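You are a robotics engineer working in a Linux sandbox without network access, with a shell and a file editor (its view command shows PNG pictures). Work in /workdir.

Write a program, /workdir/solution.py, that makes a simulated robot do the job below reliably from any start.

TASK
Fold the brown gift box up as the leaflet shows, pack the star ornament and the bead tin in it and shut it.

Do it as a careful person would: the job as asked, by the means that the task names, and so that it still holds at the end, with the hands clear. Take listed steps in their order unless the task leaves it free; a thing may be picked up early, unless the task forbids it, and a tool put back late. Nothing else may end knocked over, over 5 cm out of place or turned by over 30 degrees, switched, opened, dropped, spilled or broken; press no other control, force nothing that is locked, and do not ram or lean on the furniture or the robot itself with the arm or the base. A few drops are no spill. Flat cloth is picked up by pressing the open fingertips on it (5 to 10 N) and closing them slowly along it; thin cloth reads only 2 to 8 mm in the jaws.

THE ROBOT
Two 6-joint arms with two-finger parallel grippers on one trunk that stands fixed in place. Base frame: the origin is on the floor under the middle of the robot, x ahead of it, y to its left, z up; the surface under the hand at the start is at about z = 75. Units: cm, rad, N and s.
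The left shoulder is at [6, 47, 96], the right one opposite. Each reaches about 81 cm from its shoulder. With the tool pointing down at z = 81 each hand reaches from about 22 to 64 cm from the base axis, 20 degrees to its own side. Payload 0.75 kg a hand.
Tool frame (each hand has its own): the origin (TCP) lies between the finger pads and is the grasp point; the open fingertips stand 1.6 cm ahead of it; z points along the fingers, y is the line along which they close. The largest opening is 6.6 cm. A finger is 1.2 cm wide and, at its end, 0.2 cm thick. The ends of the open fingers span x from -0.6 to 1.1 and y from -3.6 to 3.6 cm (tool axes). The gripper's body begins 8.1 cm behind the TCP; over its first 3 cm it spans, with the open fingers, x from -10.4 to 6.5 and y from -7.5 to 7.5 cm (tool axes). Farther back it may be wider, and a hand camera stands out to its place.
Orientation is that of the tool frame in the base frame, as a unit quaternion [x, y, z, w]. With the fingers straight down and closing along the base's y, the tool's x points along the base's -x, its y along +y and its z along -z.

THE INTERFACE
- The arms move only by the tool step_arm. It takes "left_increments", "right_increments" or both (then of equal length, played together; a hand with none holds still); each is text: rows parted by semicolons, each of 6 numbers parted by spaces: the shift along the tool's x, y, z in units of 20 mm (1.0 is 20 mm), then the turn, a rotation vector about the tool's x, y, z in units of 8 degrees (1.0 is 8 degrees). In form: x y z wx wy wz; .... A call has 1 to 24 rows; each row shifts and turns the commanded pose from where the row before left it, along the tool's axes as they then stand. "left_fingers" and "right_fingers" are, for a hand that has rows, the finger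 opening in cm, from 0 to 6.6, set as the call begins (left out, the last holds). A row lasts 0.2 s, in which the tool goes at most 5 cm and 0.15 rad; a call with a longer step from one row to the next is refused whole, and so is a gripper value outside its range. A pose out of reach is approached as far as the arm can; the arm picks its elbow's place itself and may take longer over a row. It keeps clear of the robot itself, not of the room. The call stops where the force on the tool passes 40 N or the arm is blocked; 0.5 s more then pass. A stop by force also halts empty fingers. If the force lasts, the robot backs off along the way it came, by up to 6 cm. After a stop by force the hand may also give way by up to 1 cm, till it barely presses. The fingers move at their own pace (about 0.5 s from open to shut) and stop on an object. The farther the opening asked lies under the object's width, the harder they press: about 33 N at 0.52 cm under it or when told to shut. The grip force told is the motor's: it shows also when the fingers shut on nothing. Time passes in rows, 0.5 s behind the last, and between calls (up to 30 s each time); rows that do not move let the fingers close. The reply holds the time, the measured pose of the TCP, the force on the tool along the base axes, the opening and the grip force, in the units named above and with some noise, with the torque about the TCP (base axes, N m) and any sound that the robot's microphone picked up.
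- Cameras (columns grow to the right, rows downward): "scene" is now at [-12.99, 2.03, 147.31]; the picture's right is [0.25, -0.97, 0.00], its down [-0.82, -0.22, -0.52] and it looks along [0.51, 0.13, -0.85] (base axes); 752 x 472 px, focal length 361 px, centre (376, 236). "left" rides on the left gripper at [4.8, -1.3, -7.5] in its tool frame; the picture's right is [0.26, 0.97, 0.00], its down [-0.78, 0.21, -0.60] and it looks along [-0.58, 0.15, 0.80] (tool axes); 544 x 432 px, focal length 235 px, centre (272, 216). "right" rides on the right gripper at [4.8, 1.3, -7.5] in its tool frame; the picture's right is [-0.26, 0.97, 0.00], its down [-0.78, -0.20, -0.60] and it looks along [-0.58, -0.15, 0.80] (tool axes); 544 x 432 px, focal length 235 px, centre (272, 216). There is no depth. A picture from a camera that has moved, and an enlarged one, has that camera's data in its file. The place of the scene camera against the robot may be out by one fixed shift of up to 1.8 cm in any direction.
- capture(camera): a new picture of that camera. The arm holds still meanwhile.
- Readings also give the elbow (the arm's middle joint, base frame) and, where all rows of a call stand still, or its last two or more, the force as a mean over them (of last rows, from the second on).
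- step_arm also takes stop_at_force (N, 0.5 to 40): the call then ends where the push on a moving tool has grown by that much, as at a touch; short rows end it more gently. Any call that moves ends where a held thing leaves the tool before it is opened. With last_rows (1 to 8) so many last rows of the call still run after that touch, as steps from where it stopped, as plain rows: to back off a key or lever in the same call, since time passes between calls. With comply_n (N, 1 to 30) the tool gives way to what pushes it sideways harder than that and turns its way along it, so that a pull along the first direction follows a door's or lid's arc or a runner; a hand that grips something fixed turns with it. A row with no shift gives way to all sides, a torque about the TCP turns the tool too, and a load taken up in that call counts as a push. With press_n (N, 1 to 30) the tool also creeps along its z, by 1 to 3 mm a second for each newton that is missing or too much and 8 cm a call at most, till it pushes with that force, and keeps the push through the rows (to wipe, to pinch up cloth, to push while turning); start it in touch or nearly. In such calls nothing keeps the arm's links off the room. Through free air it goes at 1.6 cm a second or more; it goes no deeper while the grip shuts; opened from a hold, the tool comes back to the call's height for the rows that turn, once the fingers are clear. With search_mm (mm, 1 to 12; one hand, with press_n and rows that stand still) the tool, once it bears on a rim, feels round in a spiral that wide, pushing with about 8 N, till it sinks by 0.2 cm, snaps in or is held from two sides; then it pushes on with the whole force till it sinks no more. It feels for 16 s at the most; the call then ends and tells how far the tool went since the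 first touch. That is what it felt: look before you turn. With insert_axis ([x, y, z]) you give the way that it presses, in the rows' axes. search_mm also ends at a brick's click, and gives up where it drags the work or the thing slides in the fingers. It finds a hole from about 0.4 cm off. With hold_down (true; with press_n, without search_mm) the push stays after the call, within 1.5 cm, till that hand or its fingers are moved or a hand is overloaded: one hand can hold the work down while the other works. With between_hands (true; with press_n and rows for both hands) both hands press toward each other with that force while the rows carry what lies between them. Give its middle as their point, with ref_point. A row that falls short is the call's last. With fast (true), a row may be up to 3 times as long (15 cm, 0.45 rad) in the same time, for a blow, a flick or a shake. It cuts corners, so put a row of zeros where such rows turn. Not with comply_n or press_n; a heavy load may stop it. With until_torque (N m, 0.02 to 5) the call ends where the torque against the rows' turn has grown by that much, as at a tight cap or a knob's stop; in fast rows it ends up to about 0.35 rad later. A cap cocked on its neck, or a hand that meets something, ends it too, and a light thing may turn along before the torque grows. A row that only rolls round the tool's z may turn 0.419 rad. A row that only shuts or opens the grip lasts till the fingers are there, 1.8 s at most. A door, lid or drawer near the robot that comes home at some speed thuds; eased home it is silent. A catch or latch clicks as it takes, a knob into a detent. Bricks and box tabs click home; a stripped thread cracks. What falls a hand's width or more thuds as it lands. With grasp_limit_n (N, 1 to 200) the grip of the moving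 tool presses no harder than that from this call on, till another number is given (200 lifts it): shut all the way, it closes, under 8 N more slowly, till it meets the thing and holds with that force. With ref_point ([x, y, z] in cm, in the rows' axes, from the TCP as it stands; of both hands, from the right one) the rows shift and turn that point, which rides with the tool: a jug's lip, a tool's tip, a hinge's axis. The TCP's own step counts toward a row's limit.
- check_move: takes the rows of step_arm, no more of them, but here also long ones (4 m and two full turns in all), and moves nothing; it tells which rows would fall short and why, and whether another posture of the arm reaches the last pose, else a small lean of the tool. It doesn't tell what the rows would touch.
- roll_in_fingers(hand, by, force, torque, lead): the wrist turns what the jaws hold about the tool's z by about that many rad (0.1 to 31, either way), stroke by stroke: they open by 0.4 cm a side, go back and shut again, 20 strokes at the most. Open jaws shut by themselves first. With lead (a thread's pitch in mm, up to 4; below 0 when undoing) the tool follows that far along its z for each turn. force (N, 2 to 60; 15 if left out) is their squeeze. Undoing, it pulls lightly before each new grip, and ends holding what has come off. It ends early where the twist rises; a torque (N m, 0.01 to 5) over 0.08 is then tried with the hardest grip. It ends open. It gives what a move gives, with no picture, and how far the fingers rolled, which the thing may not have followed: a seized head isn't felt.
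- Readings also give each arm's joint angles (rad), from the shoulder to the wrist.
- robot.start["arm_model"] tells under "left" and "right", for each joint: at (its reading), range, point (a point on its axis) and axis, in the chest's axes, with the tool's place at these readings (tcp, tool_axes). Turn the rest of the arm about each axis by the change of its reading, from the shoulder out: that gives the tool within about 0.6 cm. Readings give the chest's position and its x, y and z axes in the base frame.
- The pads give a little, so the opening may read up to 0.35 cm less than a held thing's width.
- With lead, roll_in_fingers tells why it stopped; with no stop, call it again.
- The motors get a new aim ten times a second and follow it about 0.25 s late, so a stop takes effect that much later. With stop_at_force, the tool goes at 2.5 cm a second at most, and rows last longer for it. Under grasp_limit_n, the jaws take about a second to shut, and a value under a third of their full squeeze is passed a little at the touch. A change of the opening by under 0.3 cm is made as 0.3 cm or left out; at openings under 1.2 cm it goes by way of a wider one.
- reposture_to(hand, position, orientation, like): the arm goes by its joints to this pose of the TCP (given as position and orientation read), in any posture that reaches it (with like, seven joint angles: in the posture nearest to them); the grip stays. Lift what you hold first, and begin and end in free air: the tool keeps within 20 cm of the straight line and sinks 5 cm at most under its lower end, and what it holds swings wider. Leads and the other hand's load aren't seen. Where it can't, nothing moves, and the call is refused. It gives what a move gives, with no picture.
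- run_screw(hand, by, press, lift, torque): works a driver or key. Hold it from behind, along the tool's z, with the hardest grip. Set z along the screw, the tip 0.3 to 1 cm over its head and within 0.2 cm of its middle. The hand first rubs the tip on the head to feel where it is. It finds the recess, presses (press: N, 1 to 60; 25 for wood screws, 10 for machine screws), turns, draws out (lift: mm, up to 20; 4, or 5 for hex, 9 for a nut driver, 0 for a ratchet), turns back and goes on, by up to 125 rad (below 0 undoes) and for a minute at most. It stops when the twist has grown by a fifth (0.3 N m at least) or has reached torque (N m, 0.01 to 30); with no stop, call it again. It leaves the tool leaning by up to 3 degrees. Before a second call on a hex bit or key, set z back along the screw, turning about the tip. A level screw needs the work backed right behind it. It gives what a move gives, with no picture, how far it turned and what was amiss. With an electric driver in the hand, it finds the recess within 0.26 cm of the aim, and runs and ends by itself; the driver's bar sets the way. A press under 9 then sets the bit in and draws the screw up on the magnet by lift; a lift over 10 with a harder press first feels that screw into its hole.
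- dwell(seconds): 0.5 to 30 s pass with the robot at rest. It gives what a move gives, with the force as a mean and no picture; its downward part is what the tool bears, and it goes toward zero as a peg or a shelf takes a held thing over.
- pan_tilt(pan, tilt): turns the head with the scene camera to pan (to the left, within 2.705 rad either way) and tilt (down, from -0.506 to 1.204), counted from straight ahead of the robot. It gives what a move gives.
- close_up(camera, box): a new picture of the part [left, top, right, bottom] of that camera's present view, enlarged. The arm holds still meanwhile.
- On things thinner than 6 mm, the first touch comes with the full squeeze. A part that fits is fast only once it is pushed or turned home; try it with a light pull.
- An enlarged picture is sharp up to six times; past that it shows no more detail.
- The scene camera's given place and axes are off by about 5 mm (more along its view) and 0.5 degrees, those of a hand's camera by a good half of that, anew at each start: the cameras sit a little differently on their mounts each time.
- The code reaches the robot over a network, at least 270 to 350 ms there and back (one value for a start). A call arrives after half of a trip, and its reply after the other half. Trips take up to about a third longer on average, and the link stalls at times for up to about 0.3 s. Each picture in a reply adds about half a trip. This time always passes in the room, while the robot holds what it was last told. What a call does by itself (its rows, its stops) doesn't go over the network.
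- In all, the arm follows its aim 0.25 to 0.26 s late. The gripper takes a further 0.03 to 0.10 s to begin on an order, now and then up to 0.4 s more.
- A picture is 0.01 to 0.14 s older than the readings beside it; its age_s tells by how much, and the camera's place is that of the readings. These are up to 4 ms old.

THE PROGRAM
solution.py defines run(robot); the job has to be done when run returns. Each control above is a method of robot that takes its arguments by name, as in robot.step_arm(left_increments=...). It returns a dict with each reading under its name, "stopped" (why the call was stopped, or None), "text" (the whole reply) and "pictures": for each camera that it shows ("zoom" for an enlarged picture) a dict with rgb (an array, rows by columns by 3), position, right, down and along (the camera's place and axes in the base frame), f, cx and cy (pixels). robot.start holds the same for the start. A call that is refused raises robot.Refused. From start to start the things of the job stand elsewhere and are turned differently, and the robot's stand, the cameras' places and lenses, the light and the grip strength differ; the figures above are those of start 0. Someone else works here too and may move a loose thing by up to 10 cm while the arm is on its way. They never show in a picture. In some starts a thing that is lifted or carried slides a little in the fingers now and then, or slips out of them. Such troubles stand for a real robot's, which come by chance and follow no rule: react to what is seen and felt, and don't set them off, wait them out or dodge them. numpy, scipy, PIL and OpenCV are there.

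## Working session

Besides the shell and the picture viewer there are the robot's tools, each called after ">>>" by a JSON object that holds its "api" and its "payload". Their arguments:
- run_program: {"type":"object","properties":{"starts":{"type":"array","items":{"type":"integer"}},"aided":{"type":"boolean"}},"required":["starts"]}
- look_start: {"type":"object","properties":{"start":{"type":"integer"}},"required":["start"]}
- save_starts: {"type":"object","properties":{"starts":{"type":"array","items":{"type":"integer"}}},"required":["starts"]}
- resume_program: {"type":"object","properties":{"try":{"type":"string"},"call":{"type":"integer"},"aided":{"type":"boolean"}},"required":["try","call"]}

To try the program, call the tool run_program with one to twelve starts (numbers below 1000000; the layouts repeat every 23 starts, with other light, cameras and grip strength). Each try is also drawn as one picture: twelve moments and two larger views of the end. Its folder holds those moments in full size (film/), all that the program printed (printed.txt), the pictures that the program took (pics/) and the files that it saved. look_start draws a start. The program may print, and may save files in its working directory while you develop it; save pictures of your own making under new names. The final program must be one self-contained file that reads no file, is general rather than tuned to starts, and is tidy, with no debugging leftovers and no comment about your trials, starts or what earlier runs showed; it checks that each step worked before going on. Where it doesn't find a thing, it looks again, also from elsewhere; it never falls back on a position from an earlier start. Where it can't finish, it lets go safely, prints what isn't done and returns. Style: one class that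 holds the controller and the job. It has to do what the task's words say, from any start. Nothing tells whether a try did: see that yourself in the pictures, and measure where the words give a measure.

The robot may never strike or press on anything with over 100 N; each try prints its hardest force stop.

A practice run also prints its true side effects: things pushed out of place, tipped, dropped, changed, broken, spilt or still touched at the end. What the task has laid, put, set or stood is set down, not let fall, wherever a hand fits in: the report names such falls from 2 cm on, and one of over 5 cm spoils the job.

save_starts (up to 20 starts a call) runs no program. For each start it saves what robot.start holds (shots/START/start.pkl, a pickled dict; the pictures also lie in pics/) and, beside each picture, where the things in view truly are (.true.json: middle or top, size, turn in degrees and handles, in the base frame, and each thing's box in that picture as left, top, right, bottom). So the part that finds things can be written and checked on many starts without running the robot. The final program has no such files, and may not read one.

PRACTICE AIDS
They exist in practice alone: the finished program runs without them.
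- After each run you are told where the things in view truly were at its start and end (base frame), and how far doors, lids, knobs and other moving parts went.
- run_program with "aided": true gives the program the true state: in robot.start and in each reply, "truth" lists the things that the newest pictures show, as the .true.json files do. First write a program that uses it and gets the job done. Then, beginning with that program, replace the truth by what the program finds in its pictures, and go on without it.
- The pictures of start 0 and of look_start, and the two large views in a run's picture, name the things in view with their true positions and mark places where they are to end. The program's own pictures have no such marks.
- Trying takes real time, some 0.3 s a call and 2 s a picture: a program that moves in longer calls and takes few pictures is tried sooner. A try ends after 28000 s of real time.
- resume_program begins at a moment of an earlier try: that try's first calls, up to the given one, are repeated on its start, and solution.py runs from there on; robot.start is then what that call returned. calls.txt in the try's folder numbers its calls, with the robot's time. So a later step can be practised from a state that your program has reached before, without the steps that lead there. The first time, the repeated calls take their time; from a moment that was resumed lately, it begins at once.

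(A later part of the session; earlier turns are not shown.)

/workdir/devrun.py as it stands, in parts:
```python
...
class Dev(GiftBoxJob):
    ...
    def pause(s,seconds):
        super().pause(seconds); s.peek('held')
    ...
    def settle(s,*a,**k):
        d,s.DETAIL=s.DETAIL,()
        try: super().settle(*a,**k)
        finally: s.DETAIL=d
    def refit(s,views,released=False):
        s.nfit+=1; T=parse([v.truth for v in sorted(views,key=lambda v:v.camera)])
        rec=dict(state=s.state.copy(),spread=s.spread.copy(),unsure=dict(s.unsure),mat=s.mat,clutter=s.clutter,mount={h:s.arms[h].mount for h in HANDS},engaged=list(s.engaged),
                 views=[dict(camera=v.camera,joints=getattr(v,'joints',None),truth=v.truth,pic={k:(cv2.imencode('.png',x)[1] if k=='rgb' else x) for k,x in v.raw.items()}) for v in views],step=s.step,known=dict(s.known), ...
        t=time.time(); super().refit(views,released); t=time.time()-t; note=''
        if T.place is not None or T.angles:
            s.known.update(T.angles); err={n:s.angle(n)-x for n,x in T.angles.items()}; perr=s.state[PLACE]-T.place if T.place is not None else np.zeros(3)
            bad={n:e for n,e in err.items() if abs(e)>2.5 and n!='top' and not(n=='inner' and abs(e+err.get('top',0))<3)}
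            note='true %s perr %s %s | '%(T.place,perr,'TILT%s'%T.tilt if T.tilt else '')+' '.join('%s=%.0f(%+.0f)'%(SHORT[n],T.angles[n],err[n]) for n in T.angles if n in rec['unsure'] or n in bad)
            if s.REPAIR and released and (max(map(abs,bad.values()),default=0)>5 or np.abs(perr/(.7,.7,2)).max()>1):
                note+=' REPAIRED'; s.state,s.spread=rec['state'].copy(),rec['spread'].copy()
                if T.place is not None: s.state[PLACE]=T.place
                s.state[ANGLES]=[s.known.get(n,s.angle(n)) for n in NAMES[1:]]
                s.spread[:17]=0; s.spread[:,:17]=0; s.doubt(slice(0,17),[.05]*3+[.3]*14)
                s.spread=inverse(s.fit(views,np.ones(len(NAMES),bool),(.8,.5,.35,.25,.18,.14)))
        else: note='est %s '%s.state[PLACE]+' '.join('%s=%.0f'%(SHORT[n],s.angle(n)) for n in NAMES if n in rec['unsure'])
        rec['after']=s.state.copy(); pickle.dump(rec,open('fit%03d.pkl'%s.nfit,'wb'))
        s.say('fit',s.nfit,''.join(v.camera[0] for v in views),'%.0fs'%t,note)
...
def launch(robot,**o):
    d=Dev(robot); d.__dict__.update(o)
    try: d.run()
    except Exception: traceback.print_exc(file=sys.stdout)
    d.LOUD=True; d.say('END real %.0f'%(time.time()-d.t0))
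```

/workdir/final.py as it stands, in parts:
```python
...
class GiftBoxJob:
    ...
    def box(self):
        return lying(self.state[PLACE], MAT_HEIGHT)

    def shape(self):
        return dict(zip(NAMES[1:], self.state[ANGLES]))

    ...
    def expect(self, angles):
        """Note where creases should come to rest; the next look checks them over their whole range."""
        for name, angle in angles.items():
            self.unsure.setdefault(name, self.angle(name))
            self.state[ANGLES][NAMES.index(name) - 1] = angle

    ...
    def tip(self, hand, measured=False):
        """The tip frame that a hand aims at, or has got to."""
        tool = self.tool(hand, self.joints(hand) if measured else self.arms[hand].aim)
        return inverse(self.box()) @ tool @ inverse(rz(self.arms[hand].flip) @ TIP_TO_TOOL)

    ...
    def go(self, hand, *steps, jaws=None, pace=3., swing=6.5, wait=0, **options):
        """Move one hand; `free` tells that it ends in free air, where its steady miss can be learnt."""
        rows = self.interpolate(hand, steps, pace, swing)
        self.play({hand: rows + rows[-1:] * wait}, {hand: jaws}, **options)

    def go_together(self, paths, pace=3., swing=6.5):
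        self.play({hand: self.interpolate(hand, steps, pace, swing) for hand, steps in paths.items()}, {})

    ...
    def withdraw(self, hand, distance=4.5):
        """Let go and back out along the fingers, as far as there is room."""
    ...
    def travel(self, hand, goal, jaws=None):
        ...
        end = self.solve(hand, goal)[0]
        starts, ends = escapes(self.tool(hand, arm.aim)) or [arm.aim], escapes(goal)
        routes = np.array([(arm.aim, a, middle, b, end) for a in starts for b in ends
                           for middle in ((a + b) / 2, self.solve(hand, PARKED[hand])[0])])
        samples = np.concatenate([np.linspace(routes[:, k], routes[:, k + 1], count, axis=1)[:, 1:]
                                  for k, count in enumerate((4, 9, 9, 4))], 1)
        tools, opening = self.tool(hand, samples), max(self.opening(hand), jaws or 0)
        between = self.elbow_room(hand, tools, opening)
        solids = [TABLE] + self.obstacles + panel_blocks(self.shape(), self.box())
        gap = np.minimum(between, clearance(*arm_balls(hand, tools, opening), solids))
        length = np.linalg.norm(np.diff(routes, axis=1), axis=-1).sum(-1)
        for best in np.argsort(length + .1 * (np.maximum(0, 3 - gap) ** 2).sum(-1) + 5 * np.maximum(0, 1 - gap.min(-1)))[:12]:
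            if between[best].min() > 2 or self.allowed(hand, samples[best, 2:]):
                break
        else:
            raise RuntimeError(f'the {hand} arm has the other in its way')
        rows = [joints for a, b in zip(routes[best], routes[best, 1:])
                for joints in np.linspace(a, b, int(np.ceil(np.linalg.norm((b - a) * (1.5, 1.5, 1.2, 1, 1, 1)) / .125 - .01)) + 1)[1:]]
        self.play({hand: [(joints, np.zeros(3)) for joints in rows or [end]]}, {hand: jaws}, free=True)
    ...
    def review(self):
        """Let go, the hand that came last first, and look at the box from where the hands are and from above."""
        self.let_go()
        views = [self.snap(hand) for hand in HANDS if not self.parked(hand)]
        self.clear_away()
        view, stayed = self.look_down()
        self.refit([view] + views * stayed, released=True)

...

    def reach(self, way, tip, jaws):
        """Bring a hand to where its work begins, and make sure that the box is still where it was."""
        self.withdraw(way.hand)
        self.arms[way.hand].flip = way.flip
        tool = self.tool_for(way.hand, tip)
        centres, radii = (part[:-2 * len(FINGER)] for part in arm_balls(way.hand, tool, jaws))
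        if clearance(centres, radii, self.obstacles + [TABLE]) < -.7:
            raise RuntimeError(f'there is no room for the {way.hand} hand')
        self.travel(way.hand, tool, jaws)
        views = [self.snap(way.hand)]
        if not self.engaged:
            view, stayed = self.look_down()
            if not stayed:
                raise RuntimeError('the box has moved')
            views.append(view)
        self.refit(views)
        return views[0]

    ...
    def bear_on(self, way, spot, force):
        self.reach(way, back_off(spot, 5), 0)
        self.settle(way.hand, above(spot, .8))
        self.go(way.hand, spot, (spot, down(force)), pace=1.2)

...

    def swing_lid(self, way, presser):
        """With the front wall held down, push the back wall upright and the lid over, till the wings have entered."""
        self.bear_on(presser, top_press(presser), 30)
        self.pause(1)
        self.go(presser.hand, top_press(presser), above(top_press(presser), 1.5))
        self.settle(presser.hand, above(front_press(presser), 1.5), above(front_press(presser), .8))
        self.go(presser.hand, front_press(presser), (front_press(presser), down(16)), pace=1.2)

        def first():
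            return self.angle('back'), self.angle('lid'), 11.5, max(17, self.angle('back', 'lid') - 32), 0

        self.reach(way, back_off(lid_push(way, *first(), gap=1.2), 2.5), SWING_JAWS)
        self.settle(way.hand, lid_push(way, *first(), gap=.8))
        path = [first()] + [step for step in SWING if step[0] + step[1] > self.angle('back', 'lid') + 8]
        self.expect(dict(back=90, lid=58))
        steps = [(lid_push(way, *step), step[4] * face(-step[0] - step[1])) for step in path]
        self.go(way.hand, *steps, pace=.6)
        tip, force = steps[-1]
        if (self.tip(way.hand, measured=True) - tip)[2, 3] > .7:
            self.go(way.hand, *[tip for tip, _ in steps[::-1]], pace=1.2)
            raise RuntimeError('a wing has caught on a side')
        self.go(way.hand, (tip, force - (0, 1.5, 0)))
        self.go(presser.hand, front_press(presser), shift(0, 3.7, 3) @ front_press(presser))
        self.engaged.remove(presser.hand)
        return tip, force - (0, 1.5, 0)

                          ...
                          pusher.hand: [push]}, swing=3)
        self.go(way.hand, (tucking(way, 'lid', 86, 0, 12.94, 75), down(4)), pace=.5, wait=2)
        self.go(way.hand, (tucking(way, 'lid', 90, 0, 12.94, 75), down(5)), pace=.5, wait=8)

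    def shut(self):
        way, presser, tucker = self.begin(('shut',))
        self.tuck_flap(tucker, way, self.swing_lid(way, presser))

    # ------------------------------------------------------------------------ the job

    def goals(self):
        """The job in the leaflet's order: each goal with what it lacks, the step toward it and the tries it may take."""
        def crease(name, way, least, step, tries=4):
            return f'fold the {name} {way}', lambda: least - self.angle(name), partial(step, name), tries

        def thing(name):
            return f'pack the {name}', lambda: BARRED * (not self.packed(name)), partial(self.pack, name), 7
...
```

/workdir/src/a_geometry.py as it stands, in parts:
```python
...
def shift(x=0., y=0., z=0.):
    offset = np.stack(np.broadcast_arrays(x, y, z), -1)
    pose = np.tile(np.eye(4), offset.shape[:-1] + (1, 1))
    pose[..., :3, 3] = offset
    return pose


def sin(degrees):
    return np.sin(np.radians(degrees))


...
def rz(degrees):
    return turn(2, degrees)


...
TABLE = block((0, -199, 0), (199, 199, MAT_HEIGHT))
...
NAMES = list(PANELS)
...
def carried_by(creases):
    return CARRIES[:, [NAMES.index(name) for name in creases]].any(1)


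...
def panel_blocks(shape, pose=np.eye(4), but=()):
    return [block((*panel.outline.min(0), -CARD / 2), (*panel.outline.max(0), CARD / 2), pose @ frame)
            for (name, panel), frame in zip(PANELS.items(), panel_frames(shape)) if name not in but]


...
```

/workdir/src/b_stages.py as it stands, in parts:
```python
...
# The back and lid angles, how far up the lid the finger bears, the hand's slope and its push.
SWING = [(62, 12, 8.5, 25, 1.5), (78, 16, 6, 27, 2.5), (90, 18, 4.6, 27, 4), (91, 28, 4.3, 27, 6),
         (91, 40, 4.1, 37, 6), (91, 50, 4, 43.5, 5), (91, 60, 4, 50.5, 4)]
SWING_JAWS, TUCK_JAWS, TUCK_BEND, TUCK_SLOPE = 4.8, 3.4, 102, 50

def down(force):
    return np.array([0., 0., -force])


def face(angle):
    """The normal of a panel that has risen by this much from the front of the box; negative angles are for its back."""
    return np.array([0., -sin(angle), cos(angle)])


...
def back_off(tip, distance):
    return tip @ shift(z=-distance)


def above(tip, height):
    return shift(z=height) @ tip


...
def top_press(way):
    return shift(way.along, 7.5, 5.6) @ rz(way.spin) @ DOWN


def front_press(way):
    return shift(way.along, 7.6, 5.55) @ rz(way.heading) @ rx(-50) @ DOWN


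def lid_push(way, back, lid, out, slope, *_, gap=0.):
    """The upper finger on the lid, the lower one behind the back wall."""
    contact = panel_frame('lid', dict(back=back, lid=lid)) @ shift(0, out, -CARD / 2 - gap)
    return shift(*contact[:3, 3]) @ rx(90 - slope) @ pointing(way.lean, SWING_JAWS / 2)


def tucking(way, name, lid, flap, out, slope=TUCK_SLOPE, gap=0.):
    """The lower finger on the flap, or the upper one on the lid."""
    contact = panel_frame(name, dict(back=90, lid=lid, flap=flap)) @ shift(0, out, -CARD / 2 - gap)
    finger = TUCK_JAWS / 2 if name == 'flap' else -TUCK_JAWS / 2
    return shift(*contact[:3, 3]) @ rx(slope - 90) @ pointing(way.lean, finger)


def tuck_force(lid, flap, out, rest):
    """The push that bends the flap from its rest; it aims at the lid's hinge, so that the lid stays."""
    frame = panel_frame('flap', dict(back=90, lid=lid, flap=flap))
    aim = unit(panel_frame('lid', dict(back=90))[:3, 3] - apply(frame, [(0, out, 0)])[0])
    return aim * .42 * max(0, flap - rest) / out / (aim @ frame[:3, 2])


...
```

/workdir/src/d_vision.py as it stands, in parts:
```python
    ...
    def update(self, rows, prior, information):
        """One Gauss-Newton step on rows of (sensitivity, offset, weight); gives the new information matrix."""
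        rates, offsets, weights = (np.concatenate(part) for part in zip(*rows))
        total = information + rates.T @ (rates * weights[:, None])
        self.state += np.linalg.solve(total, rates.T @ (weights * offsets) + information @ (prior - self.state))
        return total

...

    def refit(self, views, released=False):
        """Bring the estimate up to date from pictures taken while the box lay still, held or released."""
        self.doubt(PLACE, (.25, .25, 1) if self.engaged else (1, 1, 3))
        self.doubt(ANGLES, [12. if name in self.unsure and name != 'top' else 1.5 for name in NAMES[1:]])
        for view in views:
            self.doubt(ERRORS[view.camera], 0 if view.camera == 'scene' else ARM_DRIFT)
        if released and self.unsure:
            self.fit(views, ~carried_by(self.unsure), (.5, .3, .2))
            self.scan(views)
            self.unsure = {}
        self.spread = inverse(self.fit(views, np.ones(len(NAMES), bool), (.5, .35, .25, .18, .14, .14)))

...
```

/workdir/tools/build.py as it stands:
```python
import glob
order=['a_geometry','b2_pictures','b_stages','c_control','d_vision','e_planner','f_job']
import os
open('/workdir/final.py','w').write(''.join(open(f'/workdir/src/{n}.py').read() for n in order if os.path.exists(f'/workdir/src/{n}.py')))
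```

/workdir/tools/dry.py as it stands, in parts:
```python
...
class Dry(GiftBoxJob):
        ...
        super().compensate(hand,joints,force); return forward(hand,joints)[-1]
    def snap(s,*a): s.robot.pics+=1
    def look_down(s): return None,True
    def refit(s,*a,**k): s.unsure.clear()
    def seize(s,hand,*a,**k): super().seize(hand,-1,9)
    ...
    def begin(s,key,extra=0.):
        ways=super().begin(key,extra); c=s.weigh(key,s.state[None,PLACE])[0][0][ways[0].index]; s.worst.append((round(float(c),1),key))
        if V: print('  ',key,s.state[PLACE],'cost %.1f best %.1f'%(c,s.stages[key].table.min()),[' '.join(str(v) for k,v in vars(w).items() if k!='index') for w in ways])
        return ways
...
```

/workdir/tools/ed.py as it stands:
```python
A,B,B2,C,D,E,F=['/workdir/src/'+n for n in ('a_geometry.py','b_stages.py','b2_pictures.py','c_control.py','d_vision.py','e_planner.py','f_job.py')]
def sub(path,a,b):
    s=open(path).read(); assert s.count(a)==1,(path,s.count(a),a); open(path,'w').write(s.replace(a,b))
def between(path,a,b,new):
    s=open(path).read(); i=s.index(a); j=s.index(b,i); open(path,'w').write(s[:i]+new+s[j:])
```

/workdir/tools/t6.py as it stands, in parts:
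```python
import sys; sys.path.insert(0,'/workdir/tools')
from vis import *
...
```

```bash
cd /workdir; grep -vE "  move|thing" runs/068_start0/log.txt | cut -c1-240
```

```text
[484 1102s] GOAL fold the flap in lack 80 real 36
[488 1140s] fit 57 ls 0s true [ 37.6  -1.3 -21. ] perr [ 0.1 -0.1 -0.6]  | inner=102(-3) Rw=90(-3) Lb=86(+3)
[495 1153s] haul left [ 37.7  -1.4 -21.6] -> [37.5  2.5 15. ]
[499 1160s] fit 58 sl 0s true [37.4  2.6 15. ] perr [ 0.  -0.1 -0.3]  | inner=104(-4)
[499 1160s] BEGIN flap [37.4  2.5 14.7] cost 2.2 ['right 2 16 180', 'left 0 0 0']
[502 1166s] fit 59 ls 0s true [37.4  2.6 15. ] perr [ 0.  -0.1 -0.2]  | 
[506 1170s] peek 26 go [37.4  2.6 15. ] 0  | l op 2.54 tip [0.11 7.63 2.03] miss [ 0.1 -0.2  0. ] F [0 0 1]
[508 1172s] peek 27 go [37.4  2.5 15. ] 0  | l op 0.82 tip [0.14 7.65 1.88] miss [ 0.1 -0.2 -0.1] F [-1  0  4]
[510 1177s] fit 60 r 0s true [37.4  2.5 15. ] perr [-0.1  0.   0.1]  | inner=105(-4)
[516 1184s] peek 28 go [37.4  2.5 15. ] 0  | l op 0.82 tip [0.25 7.56 1.87] miss [ 0.1 -0.2 -0.1] F [-1 -1  4] r op 2.96 tip [ -1.84 -23.18  16.3 ] miss [0.2 0.2 0.3] F [-3  0  1]
[518 1186s] peek 29 go [37.4  2.5 15. ] 0  | l op 0.82 tip [0.25 7.56 1.87] miss [ 0.1 -0.2 -0.1] F [-1  0  5] r op 0.20 tip [ -1.76 -23.21  16.25] miss [0.2 0.2 0.2] F [-2 -1  1]
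[520 1192s] peek 30 go [37.6  2.3 16. ] 1 flap=113 | l op 0.82 tip [0.31 7.45 1.92] miss [ 0.2 -0.3 -0.1] F [ 1 -2  3] r op 0.20 tip [ -1.07 -23.06  13.07] miss [0.9 0.6 1. ] F [-3  0  0]
[523 1200s] peek 31 go [37.7  2.3 16. ] 2 lid=15 flap=63 | l op 0.86 tip [0.34 7.48 1.92] miss [ 0.2 -0.3 -0.1] F [0 0 4] r op 0.20 tip [ -1.24 -12.08  21.55] miss [0.8 0.4 0.8] F [-6 -6 -3]
[526 1205s] peek 32 go [37.6  2.4 16. ] 1 top=74 inner=107 flap=66 | l op 0.82 tip [0.35 7.49 1.92] miss [ 0.2 -0.3 -0.1] F [ 1 -2  3] r op 0.20 tip [ -1.2  -18.99  18.43] miss [0.8 0.4 0.6] F [ 5  4 -1]
[533 1220s] fit 61 slr 6s true [37.6  2.5 16. ] perr [ 0.  -0.1 -0.7]  | inner=107(-4) lid=14(+2) flap=65(+1)
[533 1220s] GOAL pack the star ornament lack 20 real 103
[535 1220s] BEGIN seat star ornament [37.6  2.4 15.3] cost 0.1 ['left 0 0 330 0']
[538 1232s] fit 62 ls 0s true [37.6  2.5 16. ] perr [ 0.  -0.1 -0.6]  | inner=107(-3) Rf=90(+3)
[561 1267s] fit 63 sl 0s true [37.6  2.5 16. ] perr [-0.  -0.1 -0.7]  | inner=107(-3) Rf=90(+4) Rw=90(-3) Lw=90(+3)
[561 1267s] GOAL pack the bead tin lack 20 real 125
[563 1267s] BEGIN seat bead tin [37.6  2.4 15.3] cost 0.1 ['left 0 0 330 0']
[566 1273s] fit 64 ls 0s true [37.6  2.5 16. ] perr [-0.  -0.  -0.7]  | inner=107(-3) Rf=90(+4)
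[589 1308s] fit 65 sl 0s true [37.6  2.5 16. ] perr [ 0.  -0.1 -0.7]  | Rf=90(+4) Rw=90(-3) Lw=90(+3)
[589 1308s] GOAL shut the lid lack 120 real 143
[589 1308s] BEGIN shut [37.6  2.4 15.3] cost 0.7 ['right 0 0', 'left 0 0 -60 0', 'left 10 0']
[592 1313s] fit 66 ls 0s true [37.6  2.5 16. ] perr [-0.  -0.  -0.6]  | Rf=90(+4) Lw=90(+3)
[598 1321s] peek 33 go [37.6  2.5 16. ] 2 top=81 inner=100 | l op 0.00 tip [-0.04  7.72  5.38] miss [-0.   0.2 -0.2] F [ 2 -1 24]
[601 1325s] peek 34 go [37.6  2.5 16. ] 0 inner=97 | l op 0.00 tip [0.1  7.37 7.15] miss [ 0.1 -0.1  0.1] F [ 1  0 -1]
[606 1333s] peek 35 go [37.5  2.7 16. ] 0  | l op 0.00 tip [-0.03  7.73  5.32] miss [-0.   0.1 -0.2] F [ 2 -2 11]
[608 1339s] fit 67 r 0s true [37.5  2.7 16. ] perr [ 0.  -0.  -0.8]  | Rf=90(+4) Lw=90(+3)
[615 1352s] peek 36 go [37.5  2.7 16. ] 0 back=90 lid=51 Rb=90 Lb=90 | l op 0.00 tip [-0.03  7.54  5.31] miss [-0.   0.2 -0.2] F [-1 -1 13] r op 4.80 tip [ 0.09 -6.28  6.63] miss [0.1 0.2 0.8] F [-2 -2  2]
[617 1357s] peek 37 go [37.5  2.7 16. ] 0 back=45 lid=23 | l op 0.00 tip [-0.04  7.54  5.31] miss [-0.   0.2 -0.2] F [ 1 -1 12] r op 4.80 tip [  0.07 -19.92  10.98] miss [ 0.1 -0.3  0.3] F [0 0 2]
[617 1357s] TROUBLE shut the lid a wing has caught on a side @ ['shut', 'swing_lid']
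[624 1372s] fit 68 slr 3s true [37.5  2.7 16. ] perr [ 0.  -0.  -0.7]  | back=45(-1) lid=23(+1) Rf=90(+4) Rw=90(-3) Lw=90(+3)
[624 1372s] GOAL shut the lid lack 108 real 183
[624 1372s] BEGIN shut [37.5  2.7 15.3] cost 1.1 ['right 10 0', 'left 0 0 -60 0', 'left 10 0']
[627 1380s] fit 69 ls 0s true [37.5  2.7 16. ] perr [ 0.  -0.  -0.6]  | Rf=90(+4) Lw=90(+4)
[633 1388s] peek 38 go [37.5  2.7 16. ] 0 top=84 | l op 0.00 tip [0.02 7.66 5.35] miss [ 0.   0.2 -0.3] F [ 1 -2 26]
[636 1392s] peek 39 go [37.5  2.7 16. ] 0 top=86 inner=93 | l op 0.00 tip [0.14 7.44 7.07] miss [ 0.1 -0.1 -0. ] F [ 0  0 -2]
[640 1399s] peek 40 go [37.5  2.7 16. ] 0  | l op 0.00 tip [-0.03  7.75  5.35] miss [-0.   0.1 -0.2] F [ 1 -2 14]
[642 1404s] fit 70 r 0s true [37.5  2.7 16. ] perr [-0.   0.1 -0.7]  | Rf=90(+4) Lw=90(+4)
[649 1416s] peek 41 go [37.5  2.8 16. ] 0 back=90 lid=51 Rb=90 Lb=90 | l op 0.00 tip [0.03 7.71 5.34] miss [ 0.   0.2 -0.2] F [-1  0 15] r op 4.76 tip [-0.22 -6.08  6.99] miss [-0.2  0.4  1.2] F [-9 -6 11]
[651 1421s] peek 42 go [37.6  2.8 16. ] 0 back=46 lid=25 | l op 0.00 tip [0.03 7.69 5.35] miss [ 0.   0.2 -0.2] F [-1  1 16] r op 4.80 tip [ -0.17 -17.41  12.15] miss [-0.2  0.3 -0.2] F [ 4  0 -3]
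[651 1421s] TROUBLE shut the lid a wing has caught on a side @ ['shut', 'swing_lid']
[658 1436s] fit 71 slr 3s true [37.6  2.8 16. ] perr [ 0.  -0.  -0.1]  | back=46(-1) lid=25(+1) Rf=90(+4) Lw=90(+4)
[658 1436s] END real 218
```

```bash
cd /workdir; python - <<'E'
import sys; sys.path.insert(0,'/workdir/tools')
from ed import *
between(B,"SWING = [","SWING_JAWS, TUCK_JAWS","""SWING = [(62, 12, 8.5, 23, 1.5), (78, 16, 6, 24, 2.5), (90, 18, 4.4, 24, 4), (91, 28, 4, 23, 6),
         (91, 40, 3.8, 30, 6), (91, 50, 3.7, 35, 5), (91, 60, 3.7, 40, 5)]
""")
sub(B,"TUCK_SLOPE = 4.8, 3.4, 102, 50","TUCK_SLOPE = 5.4, 3.4, 102, 50")
sub(B,"shift(way.along, 7.5, 5.6) @ rz(way.spin)","shift(way.along, 7.35, 5.6) @ rz(way.spin)")
sub(D,"def refit(self, views, released=False):","def refit(self, views, searching=False):")
sub(D,'''"""Bring the estimate up to date from pictures taken while the box lay still, held or released."""''','''"""Bring the estimate up to date from pictures taken while the box lay still; a search settles the unsure creases."""''')
sub(D,"if released and self.unsure:","if searching and self.unsure:")
sub(F,"self.refit([view] + views * stayed, released=True)","self.refit([view] + views * stayed, searching=True)")
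sub(F,"def reach(self, way, tip, jaws):","def reach(self, way, tip, jaws, searching=False):")
sub(F,"        self.refit(views)\n        return views[0]","        self.refit(views, searching)\n        return views[0]")
between(F,"    def swing_lid(","    # ------------------------------------------------------------------------ the job",'''    def steady_front(self, way):
        """Press the front wall's tabs fully home once more, then bear on it from where the lid will not come."""
        self.bear_on(way, top_press(way), 32)
        self.pause(1.5)
        self.go(way.hand, top_press(way), above(top_press(way), 1.5))
        self.settle(way.hand, above(front_press(way), 1.5), above(front_press(way), .8))
        self.go(way.hand, front_press(way), (front_press(way), down(16)), pace=1.2)

    def tuck_flap(self, way, pusher, push):
        """One finger curls the flap in while the other draws the lid down after it; the pushing hand backs them."""
        self.reach(way, tucking(way, 'flap', 56, self.angle('flap'), 2.3, gap=3), TUCK_JAWS, searching=True)
        lid, flap = self.angle('lid'), self.angle('flap')
        self.expect(dict(back=45, lid=24, flap=75))
        if lid < 45:
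            raise RuntimeError('a wing has caught on a side')
        self.settle(way.hand, tucking(way, 'flap', lid, flap, 2.3, gap=1))
        path = [(lid, angle, 2.3) for angle in np.linspace(flap, TUCK_BEND, 3)]
        path += [(angle, TUCK_BEND, (TUCK_JAWS * sin(angle + TUCK_SLOPE) - .19) / sin(TUCK_BEND))
                 for angle in (62, 68, 73, 77, 80) if angle > lid]
        for step in path:
            force = tuck_force(*step, flap) + down(2 * (step[0] > lid))
            self.go_together({way.hand: [(tucking(way, 'flap', *step), force)],
                              pusher.hand: [(push[0], push[1] - (0, .8 * force[1], 0))]}, pace=.5)
        self.go_together({way.hand: [(tucking(way, 'lid', 80, 0, 12.94, 60), down(2)), (tucking(way, 'lid', 81, 0, 12.94, 75), down(3))],
                          pusher.hand: [push]}, swing=3)
        self.press_lid(way)

    def press_lid(self, way):
        """Nothing stops the lid when it is level, so it is pushed just that far."""
        self.unsure.update(back=45, lid=24, flap=75)
        self.expect(dict(back=90, lid=89, flap=90))
        self.go(way.hand, (tucking(way, 'lid', 86, 0, 12.94, 75), down(4)), pace=.5, wait=2)
        self.go(way.hand, (tucking(way, 'lid', 90, 0, 12.94, 75), down(5)), pace=.5, wait=8)

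    def shut(self):
        """Push the back wall upright and the lid over till the wings have entered, then tuck the flap in."""
        way, presser, tucker = self.begin(('shut',))
        if self.angle('back', 'lid') > 165:
            self.reach(tucker, tucking(tucker, 'lid', 72, 0, 12.94, 75), TUCK_JAWS)
            self.settle(tucker.hand, tucking(tucker, 'lid', self.angle('lid') - 2, 0, 12.94, 75))
            return self.press_lid(tucker)
        self.steady_front(presser)

        def first():
            return self.angle('back'), self.angle('lid'), 11.5, max(17, self.angle('back', 'lid') - 32), 0

        self.reach(way, back_off(lid_push(way, *first(), gap=1.2), 2.5), SWING_JAWS)
        self.settle(way.hand, lid_push(way, *first(), gap=.8))
        path = [first()] + [step for step in SWING if step[0] + step[1] > self.angle('back', 'lid') + 8]
        self.expect(dict(back=90, lid=55))
        steps = [(lid_push(way, *step), step[4] * face(-step[0] - step[1]) + down(step[4] / 4)) for step in path]
        try:
            self.go(way.hand, *steps, pace=.6)
            push = steps[-1][0], steps[-1][1] - (0, 1.5, 0)
            self.go(way.hand, push)
            self.go(presser.hand, front_press(presser), shift(0, 3.7, 3) @ front_press(presser))
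            self.engaged.remove(presser.hand)
            self.tuck_flap(tucker, way, push)
        finally:
            self.withdraw(tucker.hand)
            self.go(way.hand, *[lid_push(way, *step, gap=.6) for step in path[::-1]], pace=1.2)

''')
E
sed -i 's/def refit(s,views,released=False):/def refit(s,views,searching=False):\n        released=searching/' devrun.py
python tools/build.py; (python tools/dry.py 0 | tail -3)
cat > solution.py <<'E'
import sys; sys.path.insert(0,'/workdir')
from devrun import launch
def run(robot): launch(robot,REPAIR=False,DETAIL=('flap!','shut!'),TRIES=2,resume='/workdir/runs/068_start0/ck589.pkl')
E
```

```text
Trying to fold the front up and roll it in: the tabs have not clicked.
The box is folded, packed and shut.
 robot time 995 calls 362 pics 86 real 48 hauls 8 worst [(3.1, ('flap',)), (2.0, ('back',)), (1.8, ('roll',)), (1.7, ('push',)), (1.1, ('pinch', 'inner'))]
```

```bash
cd /workdir; python - <<'E'
import sys; sys.path.insert(0,'/workdir/tools')
from ed import *
sub(F,"""            self.go(way.hand, *[lid_push(way, *step, gap=.6) for step in path[::-1]], pace=1.2)
""","""            back = [lid_push(way, *step, gap=.6) for step in path[::-1]]
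            self.go(way.hand, *[tip for tip in back if tip[1, 3] < self.tip(way.hand)[1, 3]], pace=1.2)
""")
sub(C,"""        solids = [TABLE] + self.obstacles + panel_blocks(self.shape(), self.box())
""","""        solids = [TABLE] + self.obstacles + panel_blocks(self.shape(), self.box())
        solids += panel_blocks({**self.shape(), **self.unsure}, self.box(), np.array(NAMES)[~carried_by(self.unsure)])
""")
sub('/workdir/tools/dry.py',"    def snap(s,*a): s.robot.pics+=1\n","    def snap(s,*a): s.robot.pics+=1\n    clicks=property(lambda s:1,lambda s,v:None)\n")
E
python tools/build.py; (python tools/dry.py 0 | tail -3)
```

```text
 plan 31s 1798 mat [ 26.5 -35.   74.   30.5] box [ 42.7  -3.7 -12. ]
The box is folded, packed and shut.
 robot time 964 calls 344 pics 86 real 46 hauls 8 worst [(3.1, ('flap',)), (2.0, ('back',)), (1.8, ('roll',)), (1.7, ('push',)), (1.1, ('pinch', 'inner'))]
```

>>> {"api": "resume_program", "payload": {"try": "068_start0", "call": 589, "aided": true}}

```text
start 0: the program ran to its end; ended at 1432 s after 61 calls; force stops 0; side effects: none; picture: runs/069_start0/film.png
truly, at the start (base frame, cm): brown gift box middle [42.7, -3.7, 75.1], turned 168.0 degrees; star ornament middle [35.1, 19.8, 76.4], turned -58.0 degrees; brown gift box inside top [42.7, -3.9, 75.3], turned 168.0 degrees; bead tin middle [43.7, 23.2, 76.4], turned -68.0 degrees; brown gift box right back ear middle [30.6, -12.1, 75.1], turned to 0.0 degrees (shut 90.0, open 0.0); ornament board middle [39.5, 21.5, 75.3], turned -68.0 degrees; brown gift box right side middle [32.7, -1.6, 75.1], turned to -0.0 degrees (shut 90.0, open 0.0); brown gift box right front ear middle [35.0, 8.9, 75.1], turned to -0.0 degrees (shut 90.0, open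 0.0); brown gift box back wall middle [40.5, -14.2, 75.1], turned to -0.0 degrees (shut 90.0, open 0.0); brown gift box inner wall middle [46.1, 12.4, 75.1], turned to 0.0 degrees (shut 90.0, open 0.0); brown gift box right lid wing middle [29.4, -22.6, 75.1], turned to 0.0 degrees (shut 90.0, open 0.0); brown gift box wall top middle [45.5, 9.6, 75.1], turned to -0.0 degrees (shut 90.0, open 0.0); brown gift box front wall middle [44.9, 6.8, 75.1], turned to -0.0 degrees (shut 90.0, open 0.0); folded yellow t-shirt middle [40.0, 41.5, 78.1], turned -89.0 degrees; brown gift box lid middle [38.4, -24.2, 75.1], turned to 0.0 degrees (shut 90.0, open 0.0); folded red t-shirt middle [41.0, 41.9, 76.0], turned -91.0 degrees
truly, at the end (base frame, cm): brown gift box middle [37.6, 2.3, 75.1], turned -163.0 degrees; brown gift box inside top [37.6, 2.1, 75.3], turned -163.0 degrees; paint dabber middle [39.0, -39.5, 78.9], turned 90.0 degrees; folded yellow t-shirt middle [40.0, 41.5, 78.1], turned -89.0 degrees; folded red t-shirt middle [41.0, 41.9, 76.0], turned -91.0 degrees; orange beaker middle [49.0, -41.0, 77.3], turned 90.0 degrees; ornament board middle [39.5, 21.5, 75.3], turned -68.0 degrees; brown gift box wall top middle [35.3, 9.8, 80.3], turned to 88.0 degrees (shut 90.0, open 0.0); brown gift box front wall middle [35.2, 10.1, 77.7], turned to 89.4 degrees (shut 90.0, open 0.0); brown gift box inner wall middle [35.4, 9.5, 77.8], turned to 91.2 degrees (shut 90.0, open 0.0); brown gift box right front ear middle [30.8, 8.5, 77.7], turned to 89.6 degrees (shut 90.0, open 0.0); brown gift box lid flap middle [35.5, 9.0, 77.7], turned to 85.5 degrees (shut 90.0, open 0.0)
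truly, parts that move: brown gift box right back ear turns from 90 (shut) to 0 (open) degrees: 0 at the start, 0 to 90 on the way, 89.5 at the end; brown gift box right side turns from 90 (shut) to 0 (open) degrees: -0 at the start, -0 to 90.4 on the way, 90.2 at the end; brown gift box right front ear turns from 90 (shut) to 0 (open) degrees: -0 at the start, -0 to 89.6 on the way, 89.6 at the end; brown gift box back wall turns from 90 (shut) to 0 (open) degrees: -0 at the start, -0 to 90.5 on the way, 87.6 at the end; brown gift box inner wall turns from 90 (shut) to 0 (open) degrees: 0 at the start, 0 to 106.9 on the way, 91.2 at the end; brown gift box right lid wing turns from 90 (shut) to 0 (open) degrees: 0 at the start, 0 to 89.9 on the way, 88.6 at the end; brown gift box wall top turns from 90 (shut) to 0 (open) degrees: -0 at the start, -0 to 88.6 on the way, 88 at the end; brown gift box front wall turns from 90 (shut) to 0 (open) degrees: -0 at the start, -0 to 90.5 on the way, 89.4 at the end
The box is folded, packed and shut.
[650 1432s] END real 105
```

```bash
cd /workdir; grep -vE "  move|thing" runs/069_start0/log.txt | cut -c1-240
```

```text
[589 1308s] GOAL shut the lid lack 120 real 29
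[589 1308s] BEGIN shut [37.6  2.4 15.3] cost 0.7 ['right 0 0', 'left 0 0 -60 0', 'left 10 0']
[592 1342s] fit 66 ls 0s true [37.6  2.5 16. ] perr [-0.  -0.  -0.6]  | Rf=90(+4) Lw=90(+3)
[598 1350s] peek 33 go [37.6  2.5 16. ] 2 top=85 inner=96 | l op 0.00 tip [0.02 7.66 5.36] miss [ 0.   0.3 -0.2] F [ 1 -1 27]
[601 1355s] peek 34 go [37.5  2.5 16. ] 0 top=88 inner=91 | l op 0.00 tip [0.07 7.44 7.19] miss [0.1 0.1 0.1] F [ 1 -1 -2]
[605 1362s] peek 35 go [37.5  2.6 16. ] 0  | l op 0.00 tip [-0.09  7.81  5.36] miss [-0.1  0.2 -0.2] F [-1 -1 12]
[607 1367s] fit 67 r 0s true [37.5  2.6 16. ] perr [-0.  -0.  -0.7]  | Rf=90(+4) Lw=90(+3)
[614 1380s] peek 36 go [37.5  2.6 16. ] 0 back=90 lid=64 Rb=90 Lb=90 | l op 0.00 tip [-0.03  7.7   5.35] miss [-0.1  0.2 -0.2] F [ 0 -1 14] r op 5.42 tip [-0.26 -6.41  4.91] miss [-0.3  0.2 -0.2] F [-1 -1  0]
[616 1382s] peek 37 go [37.5  2.6 16. ] 0  | l op 0.00 tip [-0.03  7.7   5.35] miss [-0.1  0.2 -0.2] F [ 0  0 14] r op 5.42 tip [-0.25 -6.58  4.87] miss [-0.3  0.1 -0.2] F [-3 -1  4]
[618 1384s] peek 38 go [37.5  2.6 16. ] 0  | l op 0.00 tip [-0.16 11.15  8.88] miss [-0.2 -0.1  0.3] F [ 0 -2 -3] r op 5.42 tip [-0.25 -6.59  4.88] miss [-0.2  0.  -0.2] F [-3 -1  3]
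[620 1388s] fit 68 l 1s true [37.5  2.6 16. ] perr [ 0.2  0.  -0.2]  | back=90(+0) lid=62(+0) Rb=90(-3) Lb=90(-5) Lw=90(+3)
[623 1393s] peek 39 go [37.6  2.6 16. ] 0 lid=67 | r op 5.42 tip [-0.39 -6.56  4.62] miss [-0.4  0.1 -0.5] F [-4 -1  4] l op 3.39 tip [ 0.01  6.01 12.03] miss [ 0.  0. -0.] F [-1  2  1]
[625 1394s] peek 40 go [37.6  2.6 16. ] 0 lid=69 flap=68 | r op 5.38 tip [-0.38 -6.61  4.61] miss [-0.4  0.  -0.5] F [-1 -2  1] l op 3.43 tip [-0.08  5.42 11.5 ] miss [-0.1 -0.1 -0. ] F [-2  5  2]
[627 1396s] peek 41 go [37.7  2.6 16. ] 0 back=85 lid=74 flap=88 | r op 5.42 tip [-0.25 -6.7   4.65] miss [-0.3 -0.1 -0.5] F [ 2 -2  0] l op 3.43 tip [ 0.09  4.84 11.11] miss [ 0.1 -0.  -0.1] F [-2  9  2]
[629 1398s] peek 42 go [37.6  2.5 16. ] 0 lid=80 flap=92 | r op 5.38 tip [-0.24 -6.75  4.62] miss [-0.2 -0.1 -0.5] F [ 2 -2  0] l op 3.43 tip [-0.04  5.31  9.11] miss [-0.  -0.  -0.1] F [0 2 3]
[631 1401s] peek 43 go [37.6  2.4 16. ] 0 lid=84 | r op 5.42 tip [-0.25 -6.75  4.62] miss [-0.2 -0.1 -0.5] F [ 1 -3  0] l op 3.43 tip [-0.09  5.5   7.95] miss [-0.1 -0.  -0.2] F [1 3 2]
[633 1402s] peek 44 go [37.6  2.4 16. ] 0 back=87 lid=87 | r op 5.42 tip [-0.25 -6.76  4.62] miss [-0.2 -0.1 -0.5] F [ 2 -3  0] l op 3.43 tip [-0.14  5.55  7.19] miss [-0.1 -0.  -0. ] F [1 4 2]
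[635 1404s] peek 45 go [37.6  2.4 17. ] 0 lid=90 flap=90 | r op 5.42 tip [-0.25 -6.79  4.62] miss [-0.2 -0.2 -0.5] F [ 1 -4  1] l op 3.47 tip [-0.18  5.58  6.39] miss [-0.2 -0.  -0.1] F [0 6 2]
[637 1407s] peek 46 go [37.6  2.3 17. ] 0  | r op 5.38 tip [-0.21 -7.07  4.55] miss [-0.2 -0.4 -0.6] F [0 0 0] l op 3.39 tip [0.02 6.51 6.52] miss [ 0.   0.3 -0.5] F [-2  3  0]
[639 1410s] peek 47 go [37.6  2.3 17. ] 0 flap=89 | r op 5.38 tip [-0.19 -7.08  4.55] miss [-0.2 -0.4 -0.6] F [0 0 0] l op 3.39 tip [-0.07  6.56  5.38] miss [-0.1  0.2 -0.5] F [ 0 -2 -1]
[641 1413s] peek 48 go [37.6  2.3 17. ] 0 lid=94 flap=86 | r op 5.38 tip [-0.17 -7.09  4.55] miss [-0.2 -0.5 -0.6] F [0 0 0] l op 3.39 tip [-0.15  6.68  4.46] miss [-0.2  0.2 -0.5] F [ 0 -2  1]
[644 1420s] peek 49 go [37.6  2.3 17. ] 0  | r op 5.38 tip [  0.1  -20.14  10.08] miss [0.1 0.1 0. ] F [ 3  0 -3]
[650 1432s] fit 69 slr 5s true [37.6  2.3 17. ] perr [-0.  -0.  -0.4]  | lid=94(-4) flap=86(+8) Rf=90(+7) Lb=90(-4) Lw=89(+4)
[650 1432s] END real 105
```

View /workdir/runs/069_start0/film.png

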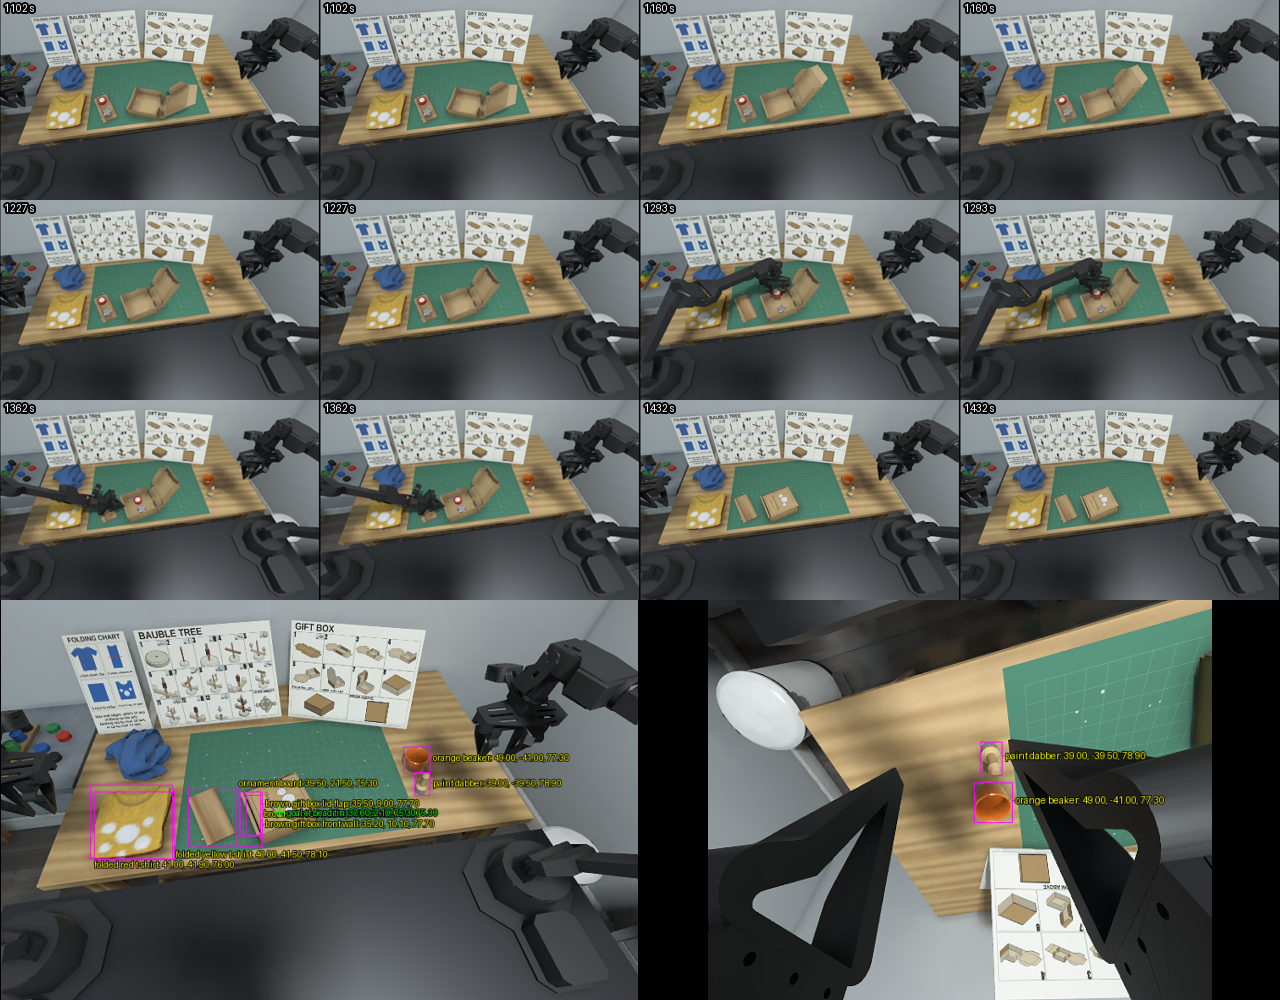

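```bash
cd /workdir; python - <<'E'
import sys; sys.path.insert(0,'/workdir/tools')
from ed import *
sub(F,"""        self.go(way.hand, (tucking(way, 'lid', 86, 0, 12.94, 75), down(4)), pace=.5, wait=2)
        self.go(way.hand, (tucking(way, 'lid', 90, 0, 12.94, 75), down(5)), pace=.5, wait=8)
""","""        level = tucking(way, 'lid', 90, 0, 12.94, 75)
        for force in (1.5, 4, 7):
            self.go(way.hand, (level, down(force)), pace=.5, wait=6)
            if (self.tip(way.hand, measured=True) - level)[2, 3] < .1:
                break
""")
E
python tools/build.py
cat > solution.py <<'E'
import sys; sys.path.insert(0,'/workdir')
from devrun import launch
def run(robot): launch(robot,REPAIR=False,DETAIL=('ear','wing','curl','push','back','flap','bend'))
E
mkdir -p dry; cp final.py dry/final.py; sed "s#sys.path.insert(0,'/workdir')#sys.path.insert(0,'/workdir/dry')#" tools/dry.py > dry/dry.py; (V=1 nohup nice -n 15 python dry/dry.py $(seq 1 22) > dry/all.txt 2>&1 &)
```

```text
(no output)
```

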